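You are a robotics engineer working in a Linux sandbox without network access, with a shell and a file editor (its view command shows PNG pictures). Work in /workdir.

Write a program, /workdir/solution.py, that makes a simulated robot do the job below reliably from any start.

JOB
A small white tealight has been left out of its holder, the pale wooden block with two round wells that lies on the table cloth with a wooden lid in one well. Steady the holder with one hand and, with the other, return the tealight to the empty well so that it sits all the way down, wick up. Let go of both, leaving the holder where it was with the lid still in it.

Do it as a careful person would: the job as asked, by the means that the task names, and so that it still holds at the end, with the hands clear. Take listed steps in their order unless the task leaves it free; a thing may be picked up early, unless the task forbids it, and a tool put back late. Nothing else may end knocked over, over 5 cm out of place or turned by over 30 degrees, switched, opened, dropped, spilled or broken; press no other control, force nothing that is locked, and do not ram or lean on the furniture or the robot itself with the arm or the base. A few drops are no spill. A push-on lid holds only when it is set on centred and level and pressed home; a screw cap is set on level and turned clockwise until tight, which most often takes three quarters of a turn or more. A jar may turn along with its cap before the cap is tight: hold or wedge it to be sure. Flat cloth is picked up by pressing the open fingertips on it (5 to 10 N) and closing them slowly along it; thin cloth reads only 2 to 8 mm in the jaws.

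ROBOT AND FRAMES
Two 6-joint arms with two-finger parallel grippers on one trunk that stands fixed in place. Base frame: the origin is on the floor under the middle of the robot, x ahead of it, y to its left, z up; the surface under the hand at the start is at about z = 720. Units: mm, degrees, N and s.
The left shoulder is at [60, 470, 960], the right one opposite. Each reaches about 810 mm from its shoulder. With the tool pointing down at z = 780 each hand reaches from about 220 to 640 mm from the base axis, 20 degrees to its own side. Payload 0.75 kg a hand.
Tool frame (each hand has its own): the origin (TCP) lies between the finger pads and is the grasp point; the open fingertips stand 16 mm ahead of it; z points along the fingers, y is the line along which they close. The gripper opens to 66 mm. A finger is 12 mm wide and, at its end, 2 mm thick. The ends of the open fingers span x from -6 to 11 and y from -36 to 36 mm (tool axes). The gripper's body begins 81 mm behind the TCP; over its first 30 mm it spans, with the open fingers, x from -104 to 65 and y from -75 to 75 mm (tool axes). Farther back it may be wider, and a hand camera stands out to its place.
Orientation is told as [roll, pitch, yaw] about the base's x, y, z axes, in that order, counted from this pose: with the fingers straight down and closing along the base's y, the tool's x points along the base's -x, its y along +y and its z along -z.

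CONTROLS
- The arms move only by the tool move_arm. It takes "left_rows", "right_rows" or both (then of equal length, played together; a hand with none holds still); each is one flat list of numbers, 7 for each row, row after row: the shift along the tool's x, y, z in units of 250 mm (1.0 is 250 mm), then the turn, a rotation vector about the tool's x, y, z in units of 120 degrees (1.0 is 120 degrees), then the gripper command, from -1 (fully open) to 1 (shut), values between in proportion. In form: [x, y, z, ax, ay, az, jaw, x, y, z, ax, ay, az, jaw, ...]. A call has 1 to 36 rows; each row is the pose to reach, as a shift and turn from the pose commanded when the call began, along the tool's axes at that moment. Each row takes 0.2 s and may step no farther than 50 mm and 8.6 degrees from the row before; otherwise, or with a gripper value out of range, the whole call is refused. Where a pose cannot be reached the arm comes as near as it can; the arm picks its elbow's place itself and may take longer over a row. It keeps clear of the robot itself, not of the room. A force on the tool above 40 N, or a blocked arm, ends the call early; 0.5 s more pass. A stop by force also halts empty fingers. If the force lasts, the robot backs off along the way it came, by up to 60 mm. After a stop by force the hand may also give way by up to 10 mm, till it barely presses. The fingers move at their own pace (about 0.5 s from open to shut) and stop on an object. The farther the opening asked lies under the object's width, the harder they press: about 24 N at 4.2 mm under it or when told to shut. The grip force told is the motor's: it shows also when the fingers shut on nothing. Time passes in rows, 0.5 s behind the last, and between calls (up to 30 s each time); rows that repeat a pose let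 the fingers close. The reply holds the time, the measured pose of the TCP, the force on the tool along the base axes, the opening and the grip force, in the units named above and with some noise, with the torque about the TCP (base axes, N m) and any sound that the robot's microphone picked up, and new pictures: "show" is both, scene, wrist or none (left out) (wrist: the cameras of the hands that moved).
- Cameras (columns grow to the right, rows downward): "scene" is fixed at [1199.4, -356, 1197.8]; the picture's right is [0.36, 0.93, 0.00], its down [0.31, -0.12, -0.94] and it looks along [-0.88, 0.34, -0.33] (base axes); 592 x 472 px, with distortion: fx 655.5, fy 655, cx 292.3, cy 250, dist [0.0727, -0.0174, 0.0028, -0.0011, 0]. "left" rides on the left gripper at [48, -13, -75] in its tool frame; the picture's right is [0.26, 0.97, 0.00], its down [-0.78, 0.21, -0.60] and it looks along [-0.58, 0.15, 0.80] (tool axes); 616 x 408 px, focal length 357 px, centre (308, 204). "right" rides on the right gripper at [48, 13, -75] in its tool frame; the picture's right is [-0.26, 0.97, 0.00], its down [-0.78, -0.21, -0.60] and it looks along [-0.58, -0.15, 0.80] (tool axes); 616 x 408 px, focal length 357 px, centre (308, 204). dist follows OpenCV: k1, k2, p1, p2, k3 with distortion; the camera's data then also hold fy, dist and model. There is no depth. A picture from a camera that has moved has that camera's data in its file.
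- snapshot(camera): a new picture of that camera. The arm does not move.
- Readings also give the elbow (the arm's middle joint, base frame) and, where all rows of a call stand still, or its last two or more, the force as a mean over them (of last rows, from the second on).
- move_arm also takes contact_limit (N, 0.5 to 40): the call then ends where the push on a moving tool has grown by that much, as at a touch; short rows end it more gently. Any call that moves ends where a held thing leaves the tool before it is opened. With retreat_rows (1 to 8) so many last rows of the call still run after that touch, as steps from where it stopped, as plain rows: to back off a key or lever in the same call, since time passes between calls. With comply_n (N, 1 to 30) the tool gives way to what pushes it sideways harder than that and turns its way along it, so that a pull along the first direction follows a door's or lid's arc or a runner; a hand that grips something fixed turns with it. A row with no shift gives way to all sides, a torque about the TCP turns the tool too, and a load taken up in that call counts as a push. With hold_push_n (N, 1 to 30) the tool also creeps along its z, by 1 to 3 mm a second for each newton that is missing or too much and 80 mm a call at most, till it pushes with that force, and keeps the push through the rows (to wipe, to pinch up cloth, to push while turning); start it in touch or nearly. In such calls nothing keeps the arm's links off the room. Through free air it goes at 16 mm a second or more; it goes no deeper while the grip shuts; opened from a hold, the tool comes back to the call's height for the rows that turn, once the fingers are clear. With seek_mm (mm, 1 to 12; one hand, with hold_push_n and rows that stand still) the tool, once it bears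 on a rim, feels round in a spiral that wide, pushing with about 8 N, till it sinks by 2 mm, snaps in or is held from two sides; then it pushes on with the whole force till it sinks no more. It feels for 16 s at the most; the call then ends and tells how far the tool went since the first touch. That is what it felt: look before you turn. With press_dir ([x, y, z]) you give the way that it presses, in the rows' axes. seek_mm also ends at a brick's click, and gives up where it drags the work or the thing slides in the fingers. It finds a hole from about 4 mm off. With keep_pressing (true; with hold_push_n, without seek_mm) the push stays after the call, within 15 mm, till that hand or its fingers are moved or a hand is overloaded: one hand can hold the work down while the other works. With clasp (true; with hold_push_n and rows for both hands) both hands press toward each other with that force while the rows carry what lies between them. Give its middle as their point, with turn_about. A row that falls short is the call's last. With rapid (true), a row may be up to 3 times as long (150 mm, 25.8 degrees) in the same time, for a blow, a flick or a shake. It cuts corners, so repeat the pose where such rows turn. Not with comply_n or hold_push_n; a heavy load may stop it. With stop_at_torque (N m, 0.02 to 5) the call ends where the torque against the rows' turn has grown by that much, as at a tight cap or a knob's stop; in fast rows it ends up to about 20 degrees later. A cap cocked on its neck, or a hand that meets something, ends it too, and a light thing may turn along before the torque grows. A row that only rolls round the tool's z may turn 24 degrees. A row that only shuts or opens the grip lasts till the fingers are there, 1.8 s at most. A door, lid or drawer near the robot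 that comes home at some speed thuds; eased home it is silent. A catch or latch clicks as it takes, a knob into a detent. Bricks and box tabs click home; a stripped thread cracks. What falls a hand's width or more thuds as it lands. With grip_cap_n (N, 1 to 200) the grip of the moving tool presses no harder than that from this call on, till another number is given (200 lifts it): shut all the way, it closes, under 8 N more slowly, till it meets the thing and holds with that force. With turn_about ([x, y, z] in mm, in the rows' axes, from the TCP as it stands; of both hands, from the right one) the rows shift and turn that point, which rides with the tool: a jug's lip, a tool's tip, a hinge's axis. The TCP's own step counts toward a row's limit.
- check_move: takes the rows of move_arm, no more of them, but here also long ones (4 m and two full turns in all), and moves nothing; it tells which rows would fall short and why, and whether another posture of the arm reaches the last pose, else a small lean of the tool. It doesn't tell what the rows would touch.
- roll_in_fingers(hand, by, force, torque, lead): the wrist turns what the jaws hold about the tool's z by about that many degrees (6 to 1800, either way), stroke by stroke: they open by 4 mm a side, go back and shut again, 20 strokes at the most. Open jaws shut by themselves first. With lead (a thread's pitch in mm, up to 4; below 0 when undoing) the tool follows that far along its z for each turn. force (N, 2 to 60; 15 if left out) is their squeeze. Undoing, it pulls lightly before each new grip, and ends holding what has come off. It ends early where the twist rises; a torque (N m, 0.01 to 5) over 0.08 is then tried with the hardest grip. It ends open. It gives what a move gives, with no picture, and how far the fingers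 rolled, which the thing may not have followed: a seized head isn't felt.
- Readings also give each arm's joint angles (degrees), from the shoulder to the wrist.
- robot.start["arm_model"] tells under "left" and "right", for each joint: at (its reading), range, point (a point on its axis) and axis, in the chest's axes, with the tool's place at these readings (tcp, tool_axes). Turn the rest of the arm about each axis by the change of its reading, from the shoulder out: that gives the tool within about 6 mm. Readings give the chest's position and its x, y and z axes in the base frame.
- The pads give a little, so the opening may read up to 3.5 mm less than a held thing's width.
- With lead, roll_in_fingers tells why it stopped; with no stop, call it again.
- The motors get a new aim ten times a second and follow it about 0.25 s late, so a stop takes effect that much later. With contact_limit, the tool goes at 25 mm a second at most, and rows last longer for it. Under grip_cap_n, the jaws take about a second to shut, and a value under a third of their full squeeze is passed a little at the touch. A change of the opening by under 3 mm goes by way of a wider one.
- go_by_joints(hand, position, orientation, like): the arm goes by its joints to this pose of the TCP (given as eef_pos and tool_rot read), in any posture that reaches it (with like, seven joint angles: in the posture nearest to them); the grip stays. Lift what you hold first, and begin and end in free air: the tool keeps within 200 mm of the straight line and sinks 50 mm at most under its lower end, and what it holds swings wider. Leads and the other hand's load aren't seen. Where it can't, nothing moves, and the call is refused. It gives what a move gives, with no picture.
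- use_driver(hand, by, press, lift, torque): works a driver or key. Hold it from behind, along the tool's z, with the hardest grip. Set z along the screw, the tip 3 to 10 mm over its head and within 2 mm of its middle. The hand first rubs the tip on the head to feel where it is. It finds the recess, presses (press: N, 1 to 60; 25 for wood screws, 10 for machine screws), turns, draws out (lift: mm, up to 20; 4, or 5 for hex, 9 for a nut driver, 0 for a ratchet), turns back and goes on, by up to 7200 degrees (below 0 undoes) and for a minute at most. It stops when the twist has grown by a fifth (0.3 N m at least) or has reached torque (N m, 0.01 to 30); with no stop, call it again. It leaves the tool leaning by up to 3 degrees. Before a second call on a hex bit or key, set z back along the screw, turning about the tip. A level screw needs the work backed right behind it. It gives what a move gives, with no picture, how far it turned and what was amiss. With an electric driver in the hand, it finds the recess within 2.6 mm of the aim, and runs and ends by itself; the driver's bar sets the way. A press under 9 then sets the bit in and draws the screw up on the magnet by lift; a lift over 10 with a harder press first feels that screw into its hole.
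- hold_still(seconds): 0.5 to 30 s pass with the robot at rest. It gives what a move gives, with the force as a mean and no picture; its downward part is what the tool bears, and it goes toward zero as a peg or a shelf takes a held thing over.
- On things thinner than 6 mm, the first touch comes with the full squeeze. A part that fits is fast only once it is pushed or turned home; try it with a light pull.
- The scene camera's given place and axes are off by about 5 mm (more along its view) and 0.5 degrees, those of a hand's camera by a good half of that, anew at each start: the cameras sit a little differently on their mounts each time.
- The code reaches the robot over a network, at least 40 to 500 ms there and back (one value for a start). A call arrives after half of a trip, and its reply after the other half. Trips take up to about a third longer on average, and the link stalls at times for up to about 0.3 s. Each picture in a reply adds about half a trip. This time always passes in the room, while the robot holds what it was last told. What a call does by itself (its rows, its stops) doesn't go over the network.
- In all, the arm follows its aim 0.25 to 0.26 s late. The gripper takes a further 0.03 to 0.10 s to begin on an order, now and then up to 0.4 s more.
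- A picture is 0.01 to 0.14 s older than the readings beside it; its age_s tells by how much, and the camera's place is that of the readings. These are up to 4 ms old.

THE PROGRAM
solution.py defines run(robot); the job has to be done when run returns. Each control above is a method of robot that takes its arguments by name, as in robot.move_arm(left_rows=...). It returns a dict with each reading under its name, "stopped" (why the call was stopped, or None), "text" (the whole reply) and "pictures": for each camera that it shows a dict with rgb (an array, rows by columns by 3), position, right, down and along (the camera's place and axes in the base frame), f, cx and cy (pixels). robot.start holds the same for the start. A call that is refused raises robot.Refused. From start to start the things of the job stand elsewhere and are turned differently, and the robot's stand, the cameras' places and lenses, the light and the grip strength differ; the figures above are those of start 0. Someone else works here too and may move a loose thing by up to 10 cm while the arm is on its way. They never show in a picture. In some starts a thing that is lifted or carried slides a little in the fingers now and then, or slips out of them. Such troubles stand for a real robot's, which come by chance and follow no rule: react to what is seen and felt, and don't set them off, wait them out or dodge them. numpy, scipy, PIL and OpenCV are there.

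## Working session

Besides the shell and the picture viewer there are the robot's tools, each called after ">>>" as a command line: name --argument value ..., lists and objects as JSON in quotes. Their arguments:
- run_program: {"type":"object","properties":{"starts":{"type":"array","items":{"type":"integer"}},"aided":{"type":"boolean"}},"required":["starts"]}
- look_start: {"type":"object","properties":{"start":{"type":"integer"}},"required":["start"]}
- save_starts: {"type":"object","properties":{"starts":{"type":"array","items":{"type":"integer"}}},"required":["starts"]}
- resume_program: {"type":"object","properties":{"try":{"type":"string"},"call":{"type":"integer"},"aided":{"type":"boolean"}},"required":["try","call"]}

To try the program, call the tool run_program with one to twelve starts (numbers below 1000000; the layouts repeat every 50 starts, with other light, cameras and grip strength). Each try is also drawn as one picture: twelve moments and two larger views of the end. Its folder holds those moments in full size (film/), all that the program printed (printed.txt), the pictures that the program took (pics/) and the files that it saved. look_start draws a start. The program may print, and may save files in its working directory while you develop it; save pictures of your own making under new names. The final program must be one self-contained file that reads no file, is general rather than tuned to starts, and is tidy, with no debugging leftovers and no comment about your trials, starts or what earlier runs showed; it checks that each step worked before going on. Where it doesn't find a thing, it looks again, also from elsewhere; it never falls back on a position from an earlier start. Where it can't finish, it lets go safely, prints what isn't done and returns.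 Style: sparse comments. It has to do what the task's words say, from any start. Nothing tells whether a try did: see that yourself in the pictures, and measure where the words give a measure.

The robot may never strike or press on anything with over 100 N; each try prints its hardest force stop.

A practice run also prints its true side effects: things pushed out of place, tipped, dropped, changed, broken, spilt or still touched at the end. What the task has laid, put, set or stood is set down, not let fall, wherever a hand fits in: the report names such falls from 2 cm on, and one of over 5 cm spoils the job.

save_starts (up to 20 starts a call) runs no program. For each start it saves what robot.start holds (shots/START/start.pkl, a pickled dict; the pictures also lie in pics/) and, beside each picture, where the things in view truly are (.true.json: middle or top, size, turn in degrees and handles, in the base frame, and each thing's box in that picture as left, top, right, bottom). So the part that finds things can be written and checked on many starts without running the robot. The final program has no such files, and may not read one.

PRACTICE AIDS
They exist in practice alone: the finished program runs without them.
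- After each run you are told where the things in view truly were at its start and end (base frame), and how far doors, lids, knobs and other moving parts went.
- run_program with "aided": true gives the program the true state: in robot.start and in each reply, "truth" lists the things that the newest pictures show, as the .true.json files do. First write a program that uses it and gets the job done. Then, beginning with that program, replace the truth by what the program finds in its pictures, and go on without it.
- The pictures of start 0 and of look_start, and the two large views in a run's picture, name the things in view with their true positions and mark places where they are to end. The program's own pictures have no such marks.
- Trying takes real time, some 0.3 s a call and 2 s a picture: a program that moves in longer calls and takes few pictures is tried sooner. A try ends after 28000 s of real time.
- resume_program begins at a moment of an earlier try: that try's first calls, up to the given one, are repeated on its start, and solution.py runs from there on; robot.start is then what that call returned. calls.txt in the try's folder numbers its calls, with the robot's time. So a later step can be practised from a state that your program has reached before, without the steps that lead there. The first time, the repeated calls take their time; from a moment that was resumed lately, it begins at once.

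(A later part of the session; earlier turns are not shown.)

```bash
cd /workdir && cat dev/act.py | head -c 29000
```

```text
DOWN = np.diag([-1.0, 1.0, -1.0])
JOINTS = [0, 1, 3, 4, 5, 6]
PLAY = np.array([0.13, 1.25, 0.35, 0.12, 0.22, 0.08])  # half of each joint's friction dead band, degrees
REST = np.array([0, 0.2, 0, 0, 0, 0])  # aims within the dead band, bearing down a little
OPEN, SQUEEZE = 66.0, 22.0
MOST_TRIES = 16
HAND_LENGTH, MOST_ROLL = 200.0, 120.0
# Shoulder to wrist: the more an arm is stretched, the more its joints' friction reads as a collision.
EASY_REACH, LONG_REACH, FULL_REACH = 547.0, 572.0, 595.0
TIP = np.array([8.4, 0, 16.25])  # the fingertips' lower corner in the tool frame
EYE = np.array([48.0, 0, -75])
LOW_CARRY, HIGH_CARRY, SURVEY_HEIGHT = 16.0, 30.0, 250.0  # the high carry clears a tealight
CUP_GRIP = np.array([-3.0, 0, -8.5])
LEAST_TILT, MOST_TILT = 31.0, 45.0  # any steeper, and the hands meet; any flatter, and the well is hard to see
# The tealight's foot on its way to the well (outward, sideways, up): slanted, so that no joint turns back.
GLIDE = ((-8, 4, 16), (-5, 2.2, 10), (-2.6, 0.8, 5.5), (-1, 0, 2))
# Balls that enclose a hand and its wrist, in the tool frame: middle and radius.
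HULL = np.array([[0, -33, 3, 14], [0, 33, 3, 14], [-5, -45, -35, 20], [-5, 45, -35, 20], [-5, -55, -90, 32],
                 [-5, 55, -90, 32], [0, 0, -100, 45], [55, 0, -85, 32], [-80, 0, -105, 38], [0, 0, -150, 45],
                 [0, 0, -205, 48]], float)
WIDE_GAP, TOUCHING_GAP = 30.0, -7.0

# A direct grip also serves for the well; any other only for moving the tealight to a handier place.
Grip = namedtuple('Grip', 'cost arm direct tilt swing opening')


def lean(tilt):
    """Tool axes with the fingers tilted from straight down toward +x, closing level."""
    return turn(-tilt * EY) @ DOWN


# A hold on the holder, in its frame: the fingertips' place, the tool's axes and the way back to the first look.
Hold = namedtuple('Hold', 'point axes back')
STEADY = Hold(np.array([-27.0, 0, -20]), lean(54), np.array([-80.0, 0, 70]))
CARRY = [Hold(R @ [15, 0, -20], R @ lean(-15), R @ [-20, 0, 100]) for R in (np.eye(3), turn(180 * UP))]


def hold_pose(hold, holder):
    R = holder.R @ hold.axes
    return holder.t + holder.R @ hold.point - R @ TIP, R, holder.R


def spare_spot(holder):
    """Where the tealight may be stood for a new grip."""
    return holder.t + 65 * holder.R[:, 0] - 80 * EX


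def room_around(cloth, holder):
    """The bare cloth left round the holder, the steadying hand and the spare spot."""
    points = np.vstack([holder.t + np.arange(25, -176, -25)[:, None] * holder.R[:, 0], spare_spot(holder)])
    return (map_at(cloth, points) - np.r_[np.full(len(points) - 1, 33.0), CUP_R]).min()


def eased(length, least):
    """Shares of a way of so many full steps; they shrink toward its end, lest the arm overshoot."""
    left, shares = length, []
    while left > 1.01 * least:
        left -= np.clip(left / 2, least, 1)
        shares.append(1 - left / length)
    return shares + [1.0]


def room_to_trunk(p, R):
    """How far the gripper stays from the trunk's beam, which is set back above the table."""
    return p[0] - 72 * R[0, 2] - np.interp(p[2], (745, 810), (258, 236))


def hand_outline(opening):
    k = np.arange(0, 61, 4.0)[:, None]
    fingers = [[x, s * (opening / 2 + y), TIP[2]] + k * [dx, s * dy, -1]
               for s in (-1, 1) for x, dx in ((-1, -0.36), (TIP[0], 0.21)) for y, dy in ((0, 0.1), (1.6, 0.4))]
    body = np.linspace([65, -75, -81], [65, 75, -81], 11)
    camera = np.linspace([62, -34, -64], [62, 34, -64], 5)
    return np.vstack(fingers), np.vstack([body, camera])


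def hand_gap(one, other):
    a, b = (HULL[:, :3] @ R.T + p for p, R in (one, other))
    return (np.linalg.norm(a[:, None] - b, axis=-1) - HULL[:, 3] - HULL[:, 3, None]).min()


class Arm:
    """One arm: its readings, kinematics and the slack that friction leaves in its joints."""

    def __init__(self, name, start):
        self.name = name
        model, chest = start['arm_model'][name], np.array(start['chest position'], float)
        self.zero = np.array(model['at'])[JOINTS]
        self.points = np.array(model['point'])[JOINTS] + chest
        self.axes = unit(np.array(model['axis'])[JOINTS])
        self.tcp = np.array(model['tcp']) + chest
        self.tool = Rotation.from_matrix(np.array(model['tool_axes']).T).as_matrix()
        self.shoulder = self.points[1]
        self.slack = np.zeros(6)
        self.opening = OPEN
        self.mount = None
        self.q = self.zero
        self.read(start)
        self.side = np.sign(self.shoulder[1])
        self.home = np.array([self.p[0], self.side * max(self.side * self.p[1], 120), self.p[2]]), self.R
        self.aside = np.array([350, self.side * 320, TABLE_Z + SURVEY_HEIGHT]), self.R

    def read(self, reply, moved=False):
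        self.p = np.array(reply[self.name + '_eef_pos'], float)
        self.R = Rotation.from_euler('xyz', reply[self.name + '_tool_rot'], degrees=True).as_matrix() @ DOWN
        q = np.array(reply[self.name + '_joint angles'], float)[JOINTS]
        if not moved:
            self.slack = np.clip(self.slack - (q - self.q), -PLAY, PLAY)
        self.q = q
        self.width = reply[self.name + '_gripper_width']

    def kinematics(self, q):
        """The tool's place and axes at these joint angles, and their Jacobian."""
        R, t, axes, points = np.eye(3), np.zeros(3), [], []
        for axis, point, angle in zip(self.axes, self.points, q - self.zero):
            axes.append(R @ axis)
            points.append(R @ point + t)
            step = turn(axis * angle)
            t, R = t + R @ (point - step @ point), R @ step
        p = R @ self.tcp + t
        return p, R @ self.tool, np.vstack([np.radians(np.cross(axes, p - np.array(points))).T, np.transpose(axes)])

    def jacobian(self, q):
        return self.kinematics(q)[2]

    def posture(self, goal, goal_axes):
        """Joint angles for a pose; of the wrist's two ways to it, one that keeps the forearm off its stops."""
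        q, hold = self.q, np.diag([0, 0, 0, 2e-4, 0, 0])
        for _ in range(40):
            p, R, J = self.kinematics(q)
            miss = np.r_[goal - p, turn_of(goal_axes @ R.T)]
            dq = np.linalg.solve(J.T @ J + hold + 1e-3 * np.eye(6), J.T @ miss + hold @ (self.q - q))
            q = q + dq / max(abs(dq).max() / 15, 1)
            if abs(dq).max() < 0.01:
                break
        if abs(q[3]) > MOST_ROLL:
            q = q + [0, 0, 0, 180, -2 * q[4], 180]
        return (q + 180) % 360 - 180

    def outward(self, point):
        return unit((point - self.shoulder) * [1, 1, 0])

    def aim(self, point, axis, axis_in_tool, swing=0.0):
        """Tool axes that lay an axis of the tool along a given one, the fingers pointing away from the shoulder."""
        way = turn(swing * UP) @ self.outward(point)
        along, up = axis @ way, axis[2]
        tilt = np.arccos(np.clip(-axis_in_tool[2] / np.hypot(along, up), -1, 1)) - np.arctan2(along, up)
        fingers = np.sin(tilt) * way - np.cos(tilt) * UP
        return Rotation.align_vectors([axis, fingers], [axis_in_tool, UP])[0].as_matrix()

    def stretch(self, p, R):
        return np.linalg.norm(p - HAND_LENGTH * R[:, 2] - self.shoulder)

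    def strain(self, p, R):
        """By how much a pose lies beyond easy reach or too near the trunk."""
        return max(self.stretch(p, R) - EASY_REACH, -room_to_trunk(p, R), 0)

    def lookout(self, point, back, up):
        """A pose behind and above a point from which the hand's camera sees it."""
        poses = []
        for swing in self.side * np.array([0, -20, -40, -60]):
            p = point - back * turn(swing * UP) @ self.outward(point) + up * UP
            poses += [(p, self.aim(point, UP, lean(tilt)[2], swing)) for tilt in np.arange(LEAST_TILT, 56, 2)]
        return min(poses, key=lambda pose: self.strain(*pose))

    def overlook(self, x, y, yaw):
        """A high pose on the arm's own side from which the hand's camera looks steeply down and inward."""
        return np.array([x, self.side * y, TABLE_Z + SURVEY_HEIGHT]), turn(-self.side * yaw * UP) @ lean(-15)

    def path_to(self, goal, goal_axes, step):
        """Steps on a straight line, the wrist's joints turning evenly: place, axes, Jacobian and joint rates."""
        q, (p0, R0, J) = self.q, self.kinematics(self.q)
        excess = max(self.stretch(goal, goal_axes) - FULL_REACH, 0)
        shift = goal - self.p - excess * unit(goal - HAND_LENGTH * goal_axes[:, 2] - self.shoulder)
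        spin = goal_axes @ self.R.T
        twist = (self.posture(p0 + shift, spin @ R0) - q)[3:]
        length = max(np.linalg.norm(shift) / step, np.linalg.norm(turn_of(spin)) / 5.5, abs(twist).max() / 15)
        done = 0.0
        for share in eased(length, min(2 / step, 1)):
            before, q = q, np.r_[q[:3], self.q[3:] + share * twist]
            for _ in range(4):
                p, R, J = self.kinematics(q)
                q[:3] += np.clip(np.linalg.lstsq(J[:3, :3], p0 + share * shift - p, rcond=1e-3)[0], -15, 15)
            yield self.p + share * shift, R @ R0.T @ self.R, J, (q - before) / (share - done)
            done = share

    def rows_to(self, goal, goal_axes, step):
        """Rows for that path; each joint's aim leads it by its dead band."""
        def commanded(p, R, J):
            lead = J @ self.slack
            return p + lead[:3], turn(lead[3:]) @ R

        here = self.p, self.R, self.jacobian(self.q)
        (p0, R0), poses = commanded(*here), []
        for p, R, J, rates in self.path_to(goal, goal_axes, step):
            levers = np.maximum(np.linalg.norm(J[:3], axis=0), 1.2)
            play = PLAY * [1, min(levers[1] / 11, 1.15), 1, 1, 1, 1]
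            self.slack = np.where(abs(rates) * levers > 0.35, np.sign(rates) * play, self.slack)
            if not poses:
                poses.append(commanded(*here))
            poses.append(commanded(p, R, J))
        rows = [np.zeros(6)]
        for p, R in poses:
            row = np.r_[R0.T @ (p - p0), turn_of(R0.T @ R)]
            gap = row - rows[-1]
            parts = int(max(np.linalg.norm(gap[:3]) / 48, np.linalg.norm(gap[3:]) / 8.2)) + 1
            rows += list(np.linspace(rows[-1], row, parts + 1)[1:])
        return rows[1:]

    def rows_to_rest(self):
        """Takes the lead off the joints, which would otherwise creep on."""
        change = self.jacobian(self.q) @ (REST - self.slack)
        self.slack = REST.copy()
        return [np.r_[change[:3] @ self.R, change[3:] @ self.R]] * 3

    def encode(self, rows):
        jaw = np.clip(1 - 2 * self.opening / OPEN, -1, 1)
        return [float(v) for row in rows for v in (*(row[:3] / 250), *(row[3:] / 120), jaw)]


class Setback(Exception):
    """A step did not work out; the job goes on from what is then seen."""


class Bump(Setback):
    """A move was stopped by something in its way."""


class Job:
    def __init__(self, robot):
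        self.robot, self.pictures = robot, dict(robot.start['pictures'])
        self.arms = [Arm(name, robot.start) for name in ('left', 'right')]
        self.picker, self.steadier = self.arms
        self.axis = None  # from the lid's well toward the empty one
        self.holder = self.cup = None  # where each was last seen
        self.not_there = None  # where the tealight was last looked for in vain
        self.holder_by = {}  # each hand sees the holder a little elsewhere
        self.holder_origin = None  # as the picker first saw it
        self.own_place = None  # of a holder that had to be moved, as the moving hand saw it
        self.holder_lost, self.steadying = True, False
        self.lifter = self.landing_z = None  # the hand that carries the holder, and its height when that stands
        self.parting_view = None  # of the holder, as that hand let go
        self.carrier = self.in_hand = None
        self.table_z = TABLE_Z  # as the carrier reads it
        self.failed_grips = []  # since the last one that held

    # Moving and looking

    def send(self, arm, rows, look=False, **options):
        if look:
            options['show'] = 'wrist'
        try:
            reply = self.robot.move_arm(**{arm.name + '_rows': arm.encode(rows)}, **options)
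        except self.robot.Refused as refusal:
            raise Setback(f'a move of the {arm.name} hand was refused: {refusal}') from refusal
        for each in self.arms:
            each.read(reply, each is arm)
        self.pictures.update(reply['pictures'])
        if reply['stopped']:
            arm.slack[:] = 0
            slipped = 'left the tool' in reply['stopped']
            if slipped and arm is self.carrier:
                self.lose_cup()
            raise (Setback if slipped else Bump)(f'the {arm.name} hand was stopped: {reply["stopped"]}')
        return 'out of reach' not in reply['text']

    def travel(self, arm, p, R, step=25.0, look=False):
        for _ in range(4):
            rows = arm.rows_to(p, R, step)
            if self.send(arm, (rows + rows[-1:])[:36], look) and len(rows) <= 36:
                break
            step = min(1.5 * step, 40)
        if np.linalg.norm(arm.p - p) > 45:
            raise Setback(f'the {arm.name} hand does not get where it is sent')

    def clear_way(self, arm, p, R):
        """Keeps the hands apart; an idle one is taken aside."""
        other, = (each for each in self.arms if each is not arm)
        path = [(arm.p, arm.R)] + [pose[:2] for pose in arm.path_to(p, R, 40)]

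        def comes_within(gap):
            now, *later = (hand_gap(pose, (other.p, other.R)) for pose in path)
            return min(later) < min(gap, now - 3)

        busy = other in (self.carrier, self.lifter) or (self.steadying and other is self.steadier)
        if not busy and comes_within(WIDE_GAP):
            self.travel(other, *other.aside)
        if comes_within(TOUCHING_GAP):
            self.let_go_of_holder()
            raise Setback('the hands would meet')

    def go(self, arm, p, R, step=25.0, look=False):
        self.clear_way(arm, p, R)
        start = arm.p
        try:
            self.travel(arm, p, R, step, look)
        except Bump:
            back = start - arm.p
            self.travel(arm, arm.p + back / max(np.linalg.norm(back) / 60, 1), arm.R, step=10)
            raise

    def rise(self, arm, by, step=10.0):
        """Straight up; a hand that was pressing spends the first of its way on easing off."""
        goal = arm.p + by * UP
        for _ in range(3):
            self.go(arm, goal, arm.R, step)
            if arm.p[2] > goal[2] - 8:
                break

    def go_home(self, arm):
        if np.linalg.norm(arm.p - arm.home[0]) > 30:
            self.go(arm, *arm.home, step=35)

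    def set_jaws(self, arm, opening, look=False):
        arm.opening = opening
        self.send(arm, arm.rows_to_rest(), look, grip_cap_n=SQUEEZE)

    def release(self, arm, opening):
        for _ in range(3):
            self.set_jaws(arm, opening)
            if arm.width > opening - 4:
                return
        raise Setback(f'the {arm.name} fingers do not open')

    def view(self, arm):
        return View(self.pictures[arm.name], arm.mount)

    def fresh_view(self, camera, mount=None):
        self.pictures.update(self.robot.snapshot(camera=camera)['pictures'])
        return View(self.pictures[camera], mount)

    def calibrate(self):
        for arm in self.arms:
            for _ in range(3):
                shift, rotation, support = fit_mount(self.pictures[arm.name], arm.p, arm.R)
                if support > 0.8:
                    arm.mount = shift, rotation
                    break
                self.go(arm, arm.p - 40 * UP, arm.R, look=True)

    def views_around(self):
        """The scene as it is, then with the hands out of the way, then from either hand at several places."""
        yield self.fresh_view('scene')
        self.let_go_of_holder()
        for arm in self.arms:
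            self.go_home(arm)
        yield self.fresh_view('scene')
        for arm in self.arms:
            self.go(arm, *arm.overlook(235, 350, 40), look=True)
            yield self.view(arm)
            self.go_home(arm)
        for arm in self.arms:
            for x, y in ((330, 130), (500, 130), (470, -20), (320, -40)):
                self.go(arm, *arm.lookout(np.array([x, arm.side * y, TABLE_Z]), 90, 150), look=True)
                yield self.view(arm)
            self.go_home(arm)

    def find(self, search, name):
        for view in self.views_around():
            fit = search(view)
            if fit:
                return fit
        raise Setback(f'the {name} is nowhere to be seen')

    def sight(self, arm, point, search):
        for back, up in ((70, 75), (125, 115)):
            self.go(arm, *arm.lookout(point, back, up), look=True)
            fit = search(self.view(arm))
            if fit:
                return fit
        return None

    def close_in(self, arm, fit, grip_pose, follow, offsets, tolerance, name):
        """Brings the open hand to its grip in steps, with a look after each."""
        shift = np.inf
        for n, offset in enumerate(offsets[:1] + offsets + [(0, 0, 0)] * 6):
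            if n == 1 and shift < 8:
                continue
            p, R, frame = grip_pose(fit)
            self.go(arm, p + frame @ offset, R, step=12, look=True)
            if n > 1 and np.linalg.norm(arm.p - p - frame @ offset) > 9:
                raise Setback(f'something hinders the hand on its way to the {name}')
            before, fit = fit, follow(self.view(arm), fit)
            shift = np.linalg.norm(fit.t - before.t) if fit else np.inf
            if shift > (32, 12, 7)[min(n, 2)]:
                raise Setback(f'the {name} is no longer where it was')
            p, R, frame = grip_pose(fit)
            if not any(offset) and (abs((arm.p - p) @ frame) < tolerance).all():
                return fit
        raise Setback(f'the hand does not get round the {name}')

    # The holder

    def search_holder(self, view):
        """The holder with its x toward the empty well."""
        fit = search_holder(view)
        if fit is None:
            return None
        side = empty_side(view, fit) if self.axis is None else self.axis @ fit.R[:, 0]
        if abs(side) < 0.08:
            return None
        return fit if side > 0 else fit._replace(R=fit.R @ turn(180 * UP))

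    def locate_holder(self):
        if not self.holder_lost:
            return
        self.holder = self.find(self.search_holder, 'holder')
        self.holder_lost, self.holder_by = False, {}
        self.cup = self.cup or search_cup(View(self.pictures['scene']))
        if self.axis is None:
            self.axis = self.holder.R[:, 0]
            self.steadier, self.picker = sorted(self.arms, key=lambda arm: arm.shoulder @ self.axis)

    def grip_holder(self, arm, hold):
        arm.opening, self.holder_lost = OPEN, True
        p, R, frame = hold_pose(hold, self.holder)
        self.go(arm, p + frame @ hold.back, R, look=True)
        fit = self.search_holder(self.view(arm))
        if fit is None or np.linalg.norm(fit.t - self.holder.t) > 55:
            raise Setback('the holder is not where it was seen')
        fit = self.close_in(arm, fit, partial(hold_pose, hold), follow_holder, [0.53 * hold.back, 0.2 * hold.back],
                            (5, 3, 4), 'holder')
        self.set_jaws(arm, 0)
        if abs(arm.width - BLOCK[1]) > 4:
            raise Setback('the fingers missed the holder')
        return fit

    def steady_holder(self):
        self.holder = self.holder_by[self.steadier] = self.grip_holder(self.steadier, STEADY)
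        self.axis, self.holder_lost, self.steadying = self.holder.R[:, 0], False, True

    def let_go_of_holder(self):
        arm = self.steadier
        if self.steadying:
            self.steadying = False
            self.release(arm, OPEN)
            self.go(arm, arm.p - 25 * self.axis + 45 * UP, arm.R, step=10)
            self.go(arm, arm.p - 70 * self.axis + 70 * UP, arm.R)

    def inspect_holder(self):
        """Looks into the well from close by."""
        arm = self.picker
        arm.opening = OPEN
        for known in (self.holder_by.get(arm), None):
            fit = known or self.sight(arm, well_of(self.holder), self.search_holder)
            if fit:
                self.go(arm, *arm.lookout(well_of(fit), 31, 46), look=True)
                view = self.view(arm)
                fit = best_of(fit_model(view, holder_edges, fit.R, fit.t, stiffness(5, 2, 2), slide)
                              for slide in (0, 30))
                if fit.support > 0.45:
                    self.holder_by[arm], self.holder_origin = fit, self.holder_origin or fit
                    return view, fit
        self.holder_lost = not self.steadying
        raise Setback('the well cannot be made out')

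    # A holder that only one hand reaches

    def work_strain(self, holder):
        over_well = Fit(holder.R, well_of(holder) + CUP_H * UP)
        return max(self.steadier.strain(*hold_pose(STEADY, holder)[:2]),
                   self.picker.strain(*self.cup_grip(self.picker, over_well, MOST_TILT, 0)[:2]))

    def carry_plan(self, goal):
        """The least strain with which the holder is carried to a pose, and the hand and hold for that."""
        plans = [(max(arm.strain(*hold_pose(hold, fit)[:2]) for fit in (self.holder, goal)), arm, hold)
                 for arm in self.arms for hold in CARRY]
        return min(plans, key=lambda plan: plan[0])

    def find_work_place(self):
        """A pose on bare cloth in which both hands reach the holder."""
        arm = self.steadier
        places = [Fit(turn(-90 * arm.side * UP), np.array([x, y, TABLE_Z + BLOCK[2]]))
                  for x in range(340, 481, 10) for y in range(-160, 161, 10)]
        places = [fit for fit in places if self.work_strain(fit) < 5 and self.carry_plan(fit)[0] < 20]
        self.go_home(self.picker)
        for x in (400, 450, 350):
            self.go(arm, *arm.overlook(x, 330, 90), look=True)
            room = partial(room_around, free_cloth(self.view(arm)))
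            if free := [fit for fit in places if room(fit) > 0]:
                return min(free, key=lambda fit: self.carry_plan(fit)[0] / 2 - min(room(fit), 30)
                           + np.linalg.norm(fit.t - self.picker.shoulder) / 5)
        raise Setback('there is no free place where both hands reach the holder')

    def stand_holder(self):
        arm, self.lifter = self.lifter, None
        try:
            for height in (4, -1.5):
                if arm.width > BLOCK[1] - 8:
                    self.go(arm, np.r_[arm.p[:2], self.landing_z + height], arm.R, step=5)
        finally:
            self.release(arm, OPEN)

    def move_holder(self, goal, height):
        """Carries the holder to a pose, at that height over the cloth."""
        _, arm, hold = self.carry_plan(goal)
        self.let_go_of_holder()
        for other in self.arms:
            if other is not arm:
                self.go_home(other)
        start = self.grip_holder(arm, hold)
        own = self.own_place = self.own_place or start
        goal = Fit(own.R @ turn(turn_of(own.R.T @ goal.R) * UP), np.r_[goal.t[:2], own.t[2]])
        R, t = arm.R.T @ start.R, (start.t - arm.p) @ arm.R
        self.lifter, self.landing_z, gripped_at = arm, (goal.t - goal.R @ R.T @ t)[2], t
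        for share in (0, 0, 1 / 3, 2 / 3, 1):
            axes = turn(share * turn_of(goal.R @ start.R.T)) @ start.R @ R.T
            self.go(arm, start.t + share * (goal.t - start.t) + height * UP - axes @ t, axes, step=12, look=True)
            if arm.width < BLOCK[1] - 8:
                raise Setback('the holder has slipped out')
            if held := follow_holder(self.view(arm), Fit(arm.R @ R, arm.p + arm.R @ t)):
                R, t = arm.R.T @ held.R, (held.t - arm.p) @ arm.R
                self.landing_z = (goal.t - goal.R @ R.T @ t)[2]
            if np.linalg.norm(t - gripped_at) > 8:
                raise Setback('the holder slides in the fingers')
        self.stand_holder()
        self.parting_view = self.fresh_view(arm.name, arm.mount)
        fit = follow_holder(self.parting_view, Fit(arm.R @ R, arm.p + arm.R @ t))
        self.go(arm, arm.p + goal.R @ hold.back, arm.R, step=10)
        self.go_home(arm)
        if fit is None:
            raise Setback('the holder cannot be made out where it was put')
        self.holder, self.axis, self.holder_by, self.holder_lost = fit, fit.R[:, 0], {}, False

    # The tealight

    def cup_grip(self, arm, cup, tilt, swing):
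        R = arm.aim(cup.t, cup.R[:, 2], lean(tilt)[2], swing)
        frame = R @ lean(tilt).T
        return cup.t + frame @ CUP_GRIP - R @ TIP, R, frame

    def grips(self, arm, cup, distance):
        """Every grip of this hand that is in reach, with what speaks against it."""
        holder = self.holder_by[self.picker]
        over_well = Fit(holder.R, well_of(holder) + CUP_H * UP)
        for tilt in (7, 15, 23, *range(31, 54, 2)):
            later = arm.stretch(*self.cup_grip(arm, over_well, tilt, 0)[:2])
            for swing in range(-75, 76, 15):
                p, R, frame = self.cup_grip(arm, cup, tilt, swing)
                stretch, room = arm.stretch(p, R), room_to_trunk(p, R)
                if stretch > FULL_REACH or room < 0:
                    continue
                direct = arm is self.picker and LEAST_TILT <= tilt <= MOST_TILT and max(stretch, later) < LONG_REACH
                sight = distance(np.linspace(cup.t - 10 * frame[:, 0], p + R @ EYE, 20)).min()
                cost = (abs(swing) / 30 + abs(tilt - LEAST_TILT) / 15 + (0 if direct else 3.5) + max(-sight, 0) / 3
                        + max(stretch - EASY_REACH, direct * later - EASY_REACH, 0) / 15 + max(15 - room, 0) / 8
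                        + sum(0.5 + 0.7 * (grip.swing == swing) for grip in self.failed_grips if grip.arm is arm))
                for opening in (58, 48):
                    fingers, body = (distance(part @ R.T + p).min() for part in hand_outline(opening))
                    tight = max(8 - fingers, 0) / 2 + 1.5 * max(2 - fingers, 0) + (58 - opening) / 20
                    if body > 5:
                        yield Grip(cost + tight, arm, direct, tilt, swing, opening)

    def plan_grip(self, cup):
        ground = Fit(cup.R, cup.t - (CUP_H + self.height_of(cup)) * cup.R[:, 2])
        distance = obstacles_near(self.view(self.picker), ground, self.holder_by[self.picker])
        grips = [grip for arm in self.arms for grip in self.grips(arm, cup, distance)]
        if not grips:
            raise Setback('the tealight is out of reach')
        return min(grips, key=lambda grip: grip.cost)

    def height_of(self, cup):
        """The height above the table of what the tealight stands on."""
        holder = self.holder_by[self.picker]
        above = (cup.t - holder.t) @ holder.R[:, 2] > CUP_H / 2
        return BLOCK[2] if above and holder_distance(holder, cup.t) < CUP_H + 8 else 0.0

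    def make_way(self, cup, margin):
        """Lets go of the holder where that hand would hinder the other."""
        if (cup.t - well_of(self.holder_by[self.picker])) @ self.axis < -margin:
            self.let_go_of_holder()

    def find_cup(self):
        vain, self.not_there = self.not_there, None

        def search(view):
            cup = search_cup(view)
            return None if cup and vain and np.linalg.norm(cup.t - vain.t) < 25 else cup

        return self.find(search, 'tealight')

    def sight_cup(self, arm):
        cup, self.cup = self.cup, None
        ground = TABLE_Z + self.height_of(cup)
        for _ in range(4):
            self.make_way(cup, 20)
            guess, cup = cup, self.sight(arm, cup.t, lambda view: search_cup(view, ground))
            if cup is None:
                self.not_there = guess
                break
            if np.linalg.norm(cup.t - guess.t) < 40:
                self.cup = cup
                return cup
            self.failed_grips = []
        raise Setback('the tealight is not where it was seen')

    def pick_up(self, cup, grip):
        arm = grip.arm
        arm.opening = grip.opening
        cup = self.close_in(arm, cup, lambda fit: self.cup_grip(arm, fit, grip.tilt, grip.swing), follow_cup,
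                            [(-32, 0, 42), (-12, 0, 20), (-3, 0, 7)], (2.5, 4, 2), 'tealight')
        self.set_jaws(arm, 0, look=True)
        if abs(arm.width - 2 * CUP_R + 1) > 3:
            raise Setback('the fingers missed the tealight')
        self.failed_grips = []
        self.carrier, self.in_hand = arm, Fit(arm.R.T @ cup.R, (cup.t - arm.p) @ arm.R)
        self.table_z = cup.t[2] - CUP_H - self.height_of(cup)
        self.see_in_hand()
        height = arm.p[2] + BLOCK[2] + 16 - self.height_of(cup)
        for _ in range(3):
            self.go(arm, np.r_[arm.p[:2], height], arm.R, step=10, look=True)
            self.see_in_hand()
            if arm.p[2] > height - 5:
            
```

```bash
cd /workdir && cat dev/act.py | tail -c +28900; echo ------; cat dev/wrap.py; cp solution.py dev/sol_048.py
```

```text
step=10, look=True)
            self.see_in_hand()
            if arm.p[2] > height - 5:
                return
        raise Setback('the tealight does not lift')

    def lose_cup(self):
        self.cup, self.carrier = Fit(np.eye(3), np.r_[self.carrier.p[:2], TABLE_Z + CUP_H]), None

    def see_in_hand(self):
        """Measures anew how the tealight sits in the fingers."""
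        arm = self.carrier
        if arm.width < 2 * CUP_R - 8:
            self.lose_cup()
            raise Setback('the tealight has slipped out')
        view, R, t = self.view(arm), arm.R @ self.in_hand.R, arm.p + arm.R @ self.in_hand.t
        cup = fit_model(view, cup_edges, R, t, stiffness(3, 3, 20), slide=8)
        if cup.support < 0.8:
            best = best_of(fit_model(view, cup_edges, turn(pitch * arm.R[:, 1]) @ R, t - sunk * R[:, 2],
                                     stiffness(6, 6, 20), slide=12 if sunk else 36)
                           for pitch, sunk in itertools.product((0, -12, 12), (0, 4, 8)))
            cup = best if best.support > cup.support + 0.1 else cup
        if cup.support < 0.5:
            raise Setback('the tealight cannot be made out in the fingers')
        self.in_hand = Fit(arm.R.T @ cup.R, (cup.t - arm.p) @ arm.R)
        return view, cup

    def carry_pose(self, foot, axis):
        """The hand's pose that puts the tealight's foot at a point and its wick along an axis."""
        arm, axis_in_tool = self.carrier, self.in_hand.R[:, 2]
        R = arm.aim(foot, axis, axis_in_tool)
        if np.linalg.norm(turn_of(R @ arm.R.T)) < 1.3:
            R = arm.R
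        return foot - R @ (self.in_hand.t - CUP_H * axis_in_tool), R

    def check_grip(self):
        axis = self.in_hand.R[:, 2]
        below_fingers = (TIP - self.in_hand.t) @ axis + CUP_H
        tilt = np.degrees(np.arctan2(-axis[0], -axis[2]))
        if not (LEAST_TILT - 6 < tilt < MOST_TILT + 6 and abs(axis[1]) < 0.15 and below_fingers > 5):
            raise Setback('the tealight sits badly in the fingers')

    def set_down(self):
        """Stands the tealight on the cloth beside the holder."""
        arm = self.carrier
        holder = self.holder_by.get(arm, self.holder)
        up, axis = holder.R[:, 2], self.in_hand.R[:, 2]
        spot = np.r_[spare_spot(holder)[:2], self.table_z]
        tilt = np.clip(np.degrees(np.arctan2(-axis[0], -axis[2])), LEAST_TILT if self.steadying else 5, 53)
        R = arm.aim(spot, up, lean(tilt)[2])
        middle = R @ (self.in_hand.t - CUP_H / 2 * axis)
        lowest = (np.vstack([cup_outline(self.in_hand), TIP]) @ R.T @ up).min()
        p = spot - middle + (middle @ up - lowest) * up
        self.go(arm, np.r_[arm.p[:2], max(arm.p[2], self.table_z + BLOCK[2] + 40)], arm.R, step=10)
        for height, step in ((BLOCK[2] + 15, 20), (8, 10), (-1, 3)):
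            self.go(arm, p + height * up, R, step=step)
        self.carrier = None
        self.release(arm, 56)
        self.cup = Fit(np.eye(3), spot + CUP_H * UP)
        self.rise(arm, 70)
        if arm is self.steadier:
            self.go_home(arm)

    def fetch_cup(self):
        """Ends with the tealight in the picker; from an awkward place it is first moved to a handier one."""
        for _ in range(3):
            self.cup = self.cup or self.find_cup()
            cup = self.sight_cup(self.picker)
            grip = self.plan_grip(cup)
            self.failed_grips.append(grip)
            self.make_way(cup, 8 if grip.direct else -np.inf)
            if grip.arm is self.steadier:
                self.go_home(self.picker)
                seen, cup = cup, self.sight_cup(grip.arm)
                if np.linalg.norm(cup.t - seen.t) > 40:
                    self.go_home(grip.arm)
                    continue
            self.pick_up(cup, grip)
            if grip.direct:
                return
            self.set_down()
        raise Setback('the tealight does not come within reach')

    def bring_over_well(self, offset, step=2.0):
        """Moves the tealight's foot to an offset from the well's mouth; returns where it then is, and its tilt."""
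        arm = self.picker

        def well_frame(holder):
            side = unit(np.cross(holder.R[:, 2], arm.outward(holder.t)))
            return np.c_[np.cross(side, holder.R[:, 2]), side, holder.R[:, 2]]

        holder = self.holder_by[arm]
        self.check_grip()
        self.go(arm, *self.carry_pose(well_of(holder) + well_frame(holder) @ offset, holder.R[:, 2]), step, look=True)
        view, cup = self.see_in_hand()
        view = view.without(cup_outline(cup))
        holder = fit_model(view, holder_edges, holder.R, holder.t, stiffness(3, 0.5, 0.5), slide=14)
        if holder.support < 0.55 and not (holder := self.search_holder(view)):
            raise Setback('the well cannot be made out past the tealight')
        self.holder_by[arm] = holder
        foot = (cup.t - CUP_H * cup.R[:, 2] - well_of(holder)) @ well_frame(holder)
        return foot, angle_between(cup.R[:, 2], holder.R[:, 2])

    def enter_well(self):
        """One glide into the well; true if the tealight then hangs upright inside it."""
        for offset in GLIDE[1:]:
            foot, _ = self.bring_over_well(offset)
        for _ in range(3):
            if -2 < foot[0] < 0.3 and abs(foot[1]) < 0.7:
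                break
            foot, _ = self.bring_over_well(GLIDE[-1])
        depth = 2.0
        for _ in range(4):
            foot, tilt = self.bring_over_well((-0.3, 0, -depth), 1.5)
            if foot[2] < -4 or tilt > 4 or (foot[2] > -1 and np.hypot(*foot[:2]) > 1):
                break
            depth = 6.0 if foot[2] < -1 else 2.5
        return foot[2] < -4 and tilt < 4

    def insert(self):
        arm = self.picker
        for _ in range(6):
            for _ in range(3):
                if self.bring_over_well(GLIDE[0], 15)[0][2] > GLIDE[1][2] + 2:
                    break
            if self.enter_well():
                self.carrier = None
                self.release(arm, 50)
                self.rise(arm, 25, 8)
                return
            self.rise(arm, 14, 4)
        raise Setback('the tealight does not go into the well')

    def level_cup(self, cup):
        """Rocks a cocked tealight level with the shut fingertips, so that it sinks into the well."""
        arm, holder = self.picker, self.holder_by[self.picker]
        up, R = holder.R[:, 2], arm.R
        hinge, tilt = unit(np.cross(up, cup.R[:, 2])), angle_between(up, cup.R[:, 2])
        spot = 13 * np.cross(up, hinge) + CUP_H / 2 * up
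        path = [(tilt, 16), (tilt, 4), (tilt * 2 / 3, 0), (tilt / 3, 0), (0, 0), (0, -5), (0, -9)]
        self.set_jaws(arm, 0)
        for angle, clear in path:
            tip = well_of(holder) + 3 * up + turn(angle * hinge) @ (spot + clear * up)
            self.go(arm, tip - R @ TIP, R, step=8 if clear > 10 else 2.5)
        self.rise(arm, 30, 8)

    # The whole job

    def put_back(self, view, holder):
        """One go at seating the tealight, from what this view of the holder shows."""
        if not is_bare(view, holder):
            cup = search_cup(view, holder.t[2])
            if cup and abs((cup.t - holder.t) @ holder.R[:, 2] - CUP_H) < 6:
                self.cup = cup
            elif cup := search_cocked(view, holder):
                return self.level_cup(cup)
        self.fetch_cup()
        if not self.steadying:
            self.go(self.picker, *self.carry_pose(holder.t + holder.R @ [110, 0, 16], holder.R[:, 2]), step=15)
            self.steady_holder()
        self.insert()

    def free_hands(self):
        """Sets down what is still carried and lifts the idle hands clear."""
        if self.lifter:
            self.stand_holder()
        if self.carrier and self.carrier.width > 2 * CUP_R - 8:
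            self.set_down()
        self.carrier = None
        for arm in self.arms:
            if arm.p[2] < TABLE_Z + 85 and not (arm is self.steadier and self.steadying):
                self.set_jaws(arm, max(arm.opening, 56))
                self.rise(arm, TABLE_Z + 100 - arm.p[2])

    def persist(self, step, rounds):
        """Repeats a step while it meets a setback or asks for another round; returns the trouble if it never ends."""
        trouble = 'it does not stay so'
        for _ in range(rounds):
            try:
                self.free_hands()
                if not step():
                    return None
            except Setback as setback:
                trouble = str(setback)
                print('Looking again:', trouble)
        return trouble

    def bring_within_reach(self):
        self.locate_holder()
        if self.work_strain(self.holder) > 40:
            self.move_holder(self.find_work_place(), HIGH_CARRY)

    def seat_cup(self):
        """Asks for another round till the tealight is seen seated in the released holder."""
        self.locate_holder()
        view, holder = self.inspect_holder()
        if not is_seated(view, holder):
            self.put_back(view, holder)
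        elif self.steadying:
            self.let_go_of_holder()
        else:
            return False
        return True

    def return_holder(self, height):
        self.locate_holder()
        self.move_holder(self.own_place, height)
        if fault := misplacement(self.holder, self.own_place):
            raise Setback(fault)

    def work(self):
        """Returns what is not done."""
        self.persist(self.calibrate, 1)
        unseated, misplaced = self.persist(self.bring_within_reach, 6), None
        if not unseated:
            self.persist(self.steady_holder, 1)
            unseated = self.persist(self.seat_cup, MOST_TRIES)
        if self.own_place:
            misplaced = self.persist(partial(self.return_holder, HIGH_CARRY if unseated else LOW_CARRY), 6)
            if not (unseated or misplaced or is_seated(self.parting_view, self.holder, 6)):
                unseated = 'it has shifted on the way back'
        elif self.picker in self.holder_by:
            misplaced = misplacement(self.holder_by[self.picker], self.holder_origin)
        return [f'{what} ({why})' for what, why in (('the tealight is not seen seated', unseated),
                                                    ('the holder is not at its place', misplaced)) if why]

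    def withdraw(self):
        for step in (self.free_hands, self.let_go_of_holder, *(partial(self.go_home, arm) for arm in self.arms)):
            try:
                step()
            except Setback as setback:
                print('While letting go:', setback)


def run(robot):
    job = Job(robot)
    try:
        faults = job.work()
    finally:
        job.withdraw()
    print(f'Not done: {"; ".join(faults)}.' if faults else 'The tealight sits in its well.')
------


# ---- dev wrapper
import pickle as _pk, traceback as _tb, time as _time
np.set_printoptions(precision=1, suppress=True, linewidth=200)
_LOG = []; _TR = []; _print = print
def print(*a):
    line = ' '.join(str(x) for x in a); _TR.append(line)
    if not line.startswith(('[', '   ')) or 'STOP' in line: _print(line[:230])
class _Rec:
    def __init__(s, robot):
        s.r = robot; s.start = robot.start; s.Refused = robot.Refused; s.n = 0
    def __getattr__(s, name):
        def call(**kw):
            r = getattr(s.r, name)(**kw); s.n += 1
            slim = dict(r); slim['pictures'] = {k: {a: b for a, b in p.items() if a != 'rgb'} for k, p in r['pictures'].items()}
            _LOG.append((name, kw, slim))
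            if r.get('stopped'): print('   STOP', s.n, r['stopped'])
            t = r.get('truth')
            if t:
                o = [(x['name'][:3], x['centre'], x['tilt']) for x in t if x['name'] in ('tealight', 'wooden holder block')]
                if o != getattr(s, 'o', None): print('      truth', s.n, o)
                s.o = o
            return r
        return call
def _spy(cls, name, fmt):
    f = getattr(cls, name)
    def g(self, *a, **k):
        r = f(self, *a, **k); print(f'[{self.robot.n}] {name}', fmt(self, r, *a, **k)); return r
    setattr(cls, name, g)
def _f(x): return None if x is None else f'{x.t} ax {x.R[:2, 2] * 57.3} {x.support:.2f}/{x.seen:.2f}'
_spy(Job, 'go', lambda s, r, arm, p, R, *a, **k: f'{arm.name} {p} miss {arm.p - p} {turn_of(arm.R @ R.T)} q5 {arm.q[4]:.0f}')
_spy(Job, 'set_jaws', lambda s, r, arm, w, **k: f'{arm.name} {w} -> {arm.width}')
_spy(Job, 'see_in_hand', lambda s, r: f'{_f(s.in_hand)} sup {r[1].support:.2f} w {s.carrier.width}')
_spy(Job, 'bring_over_well', lambda s, r, *a, **k: f'{a} FOOT {r[0]} tilt {r[1]:.1f} H {_f(s.holder_by[s.picker])}')
_spy(Job, 'inspect_holder', lambda s, r: _f(r[1]))
_spy(Job, 'search_holder', lambda s, r, v: _f(r))
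_spy(Job, 'sight_cup', lambda s, r, *a: _f(r))
_spy(Job, 'close_in', lambda s, r, *a: _f(r))
_spy(Job, 'find', lambda s, r, *a: f'{a[1]} {_f(r)}')
_spy(Job, 'enter_well', lambda s, r: r)
_spy(Job, 'plan_grip', lambda s, r, *a: (round(float(r.cost), 1), r.arm.name, bool(r.direct), r[3:]))
_spy(Job, 'level_cup', lambda s, r, c: _f(c))
_spy(Job, 'find_work_place', lambda s, r: f'{r.t} {s.carry_plan(r)[0]:.0f}')
_spy(Job, 'move_holder', lambda s, r, *g: f'{_f(s.holder)} own {_f(s.own_place)}')
_travel = Job.travel
def _tr(self, arm, p, R, *a, **k):
    if p is arm.aside[0]: print('ASIDE', self.robot.n, arm.name, f'{hand_gap(*[(x.p, x.R) for x in self.arms]):.0f}')
    return _travel(self, arm, p, R, *a, **k)
Job.travel = _tr
_seated = is_seated
def is_seated(view, holder, *a):
    up = holder.R[:, 2]; seat = well_of(holder) - (WELL_DEPTH - CUP_H) * up
    fit = fit_model(view, sunk_cup_edges, holder.R, seat, stiffness((1, 1, 6), 2, 20), reaches=(10, 7, 5, 3, 2, 2))
    r = _seated(view, holder, *a); print('   seated', r, (fit.t - seat) @ holder.R, f'{fit.support:.2f}', np.array(wick_contrast(view, fit)) * 100); return r
_follow = follow_holder
def follow_holder(view, guess):
    r = _follow(view, guess); print('   follow', None if r is None else f'{r.t - guess.t} {turn_of(r.R @ guess.R.T)} {r.support:.2f}/{r.seen:.2f}'); return r
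_run = run
def run(robot):
    rec = _Rec(robot)
    try: _run(rec)
    except Exception: _tb.print_exc(); print(_tb.format_exc())
    finally:
        st = dict(robot.start); st['pictures'] = {k: {a: b for a, b in p.items() if a != 'rgb'} for k, p in st['pictures'].items()}
        _pk.dump((st, _LOG), open('log.pkl', 'wb')); open('trace.txt', 'w').write('\n'.join(_TR) + '\n')
```

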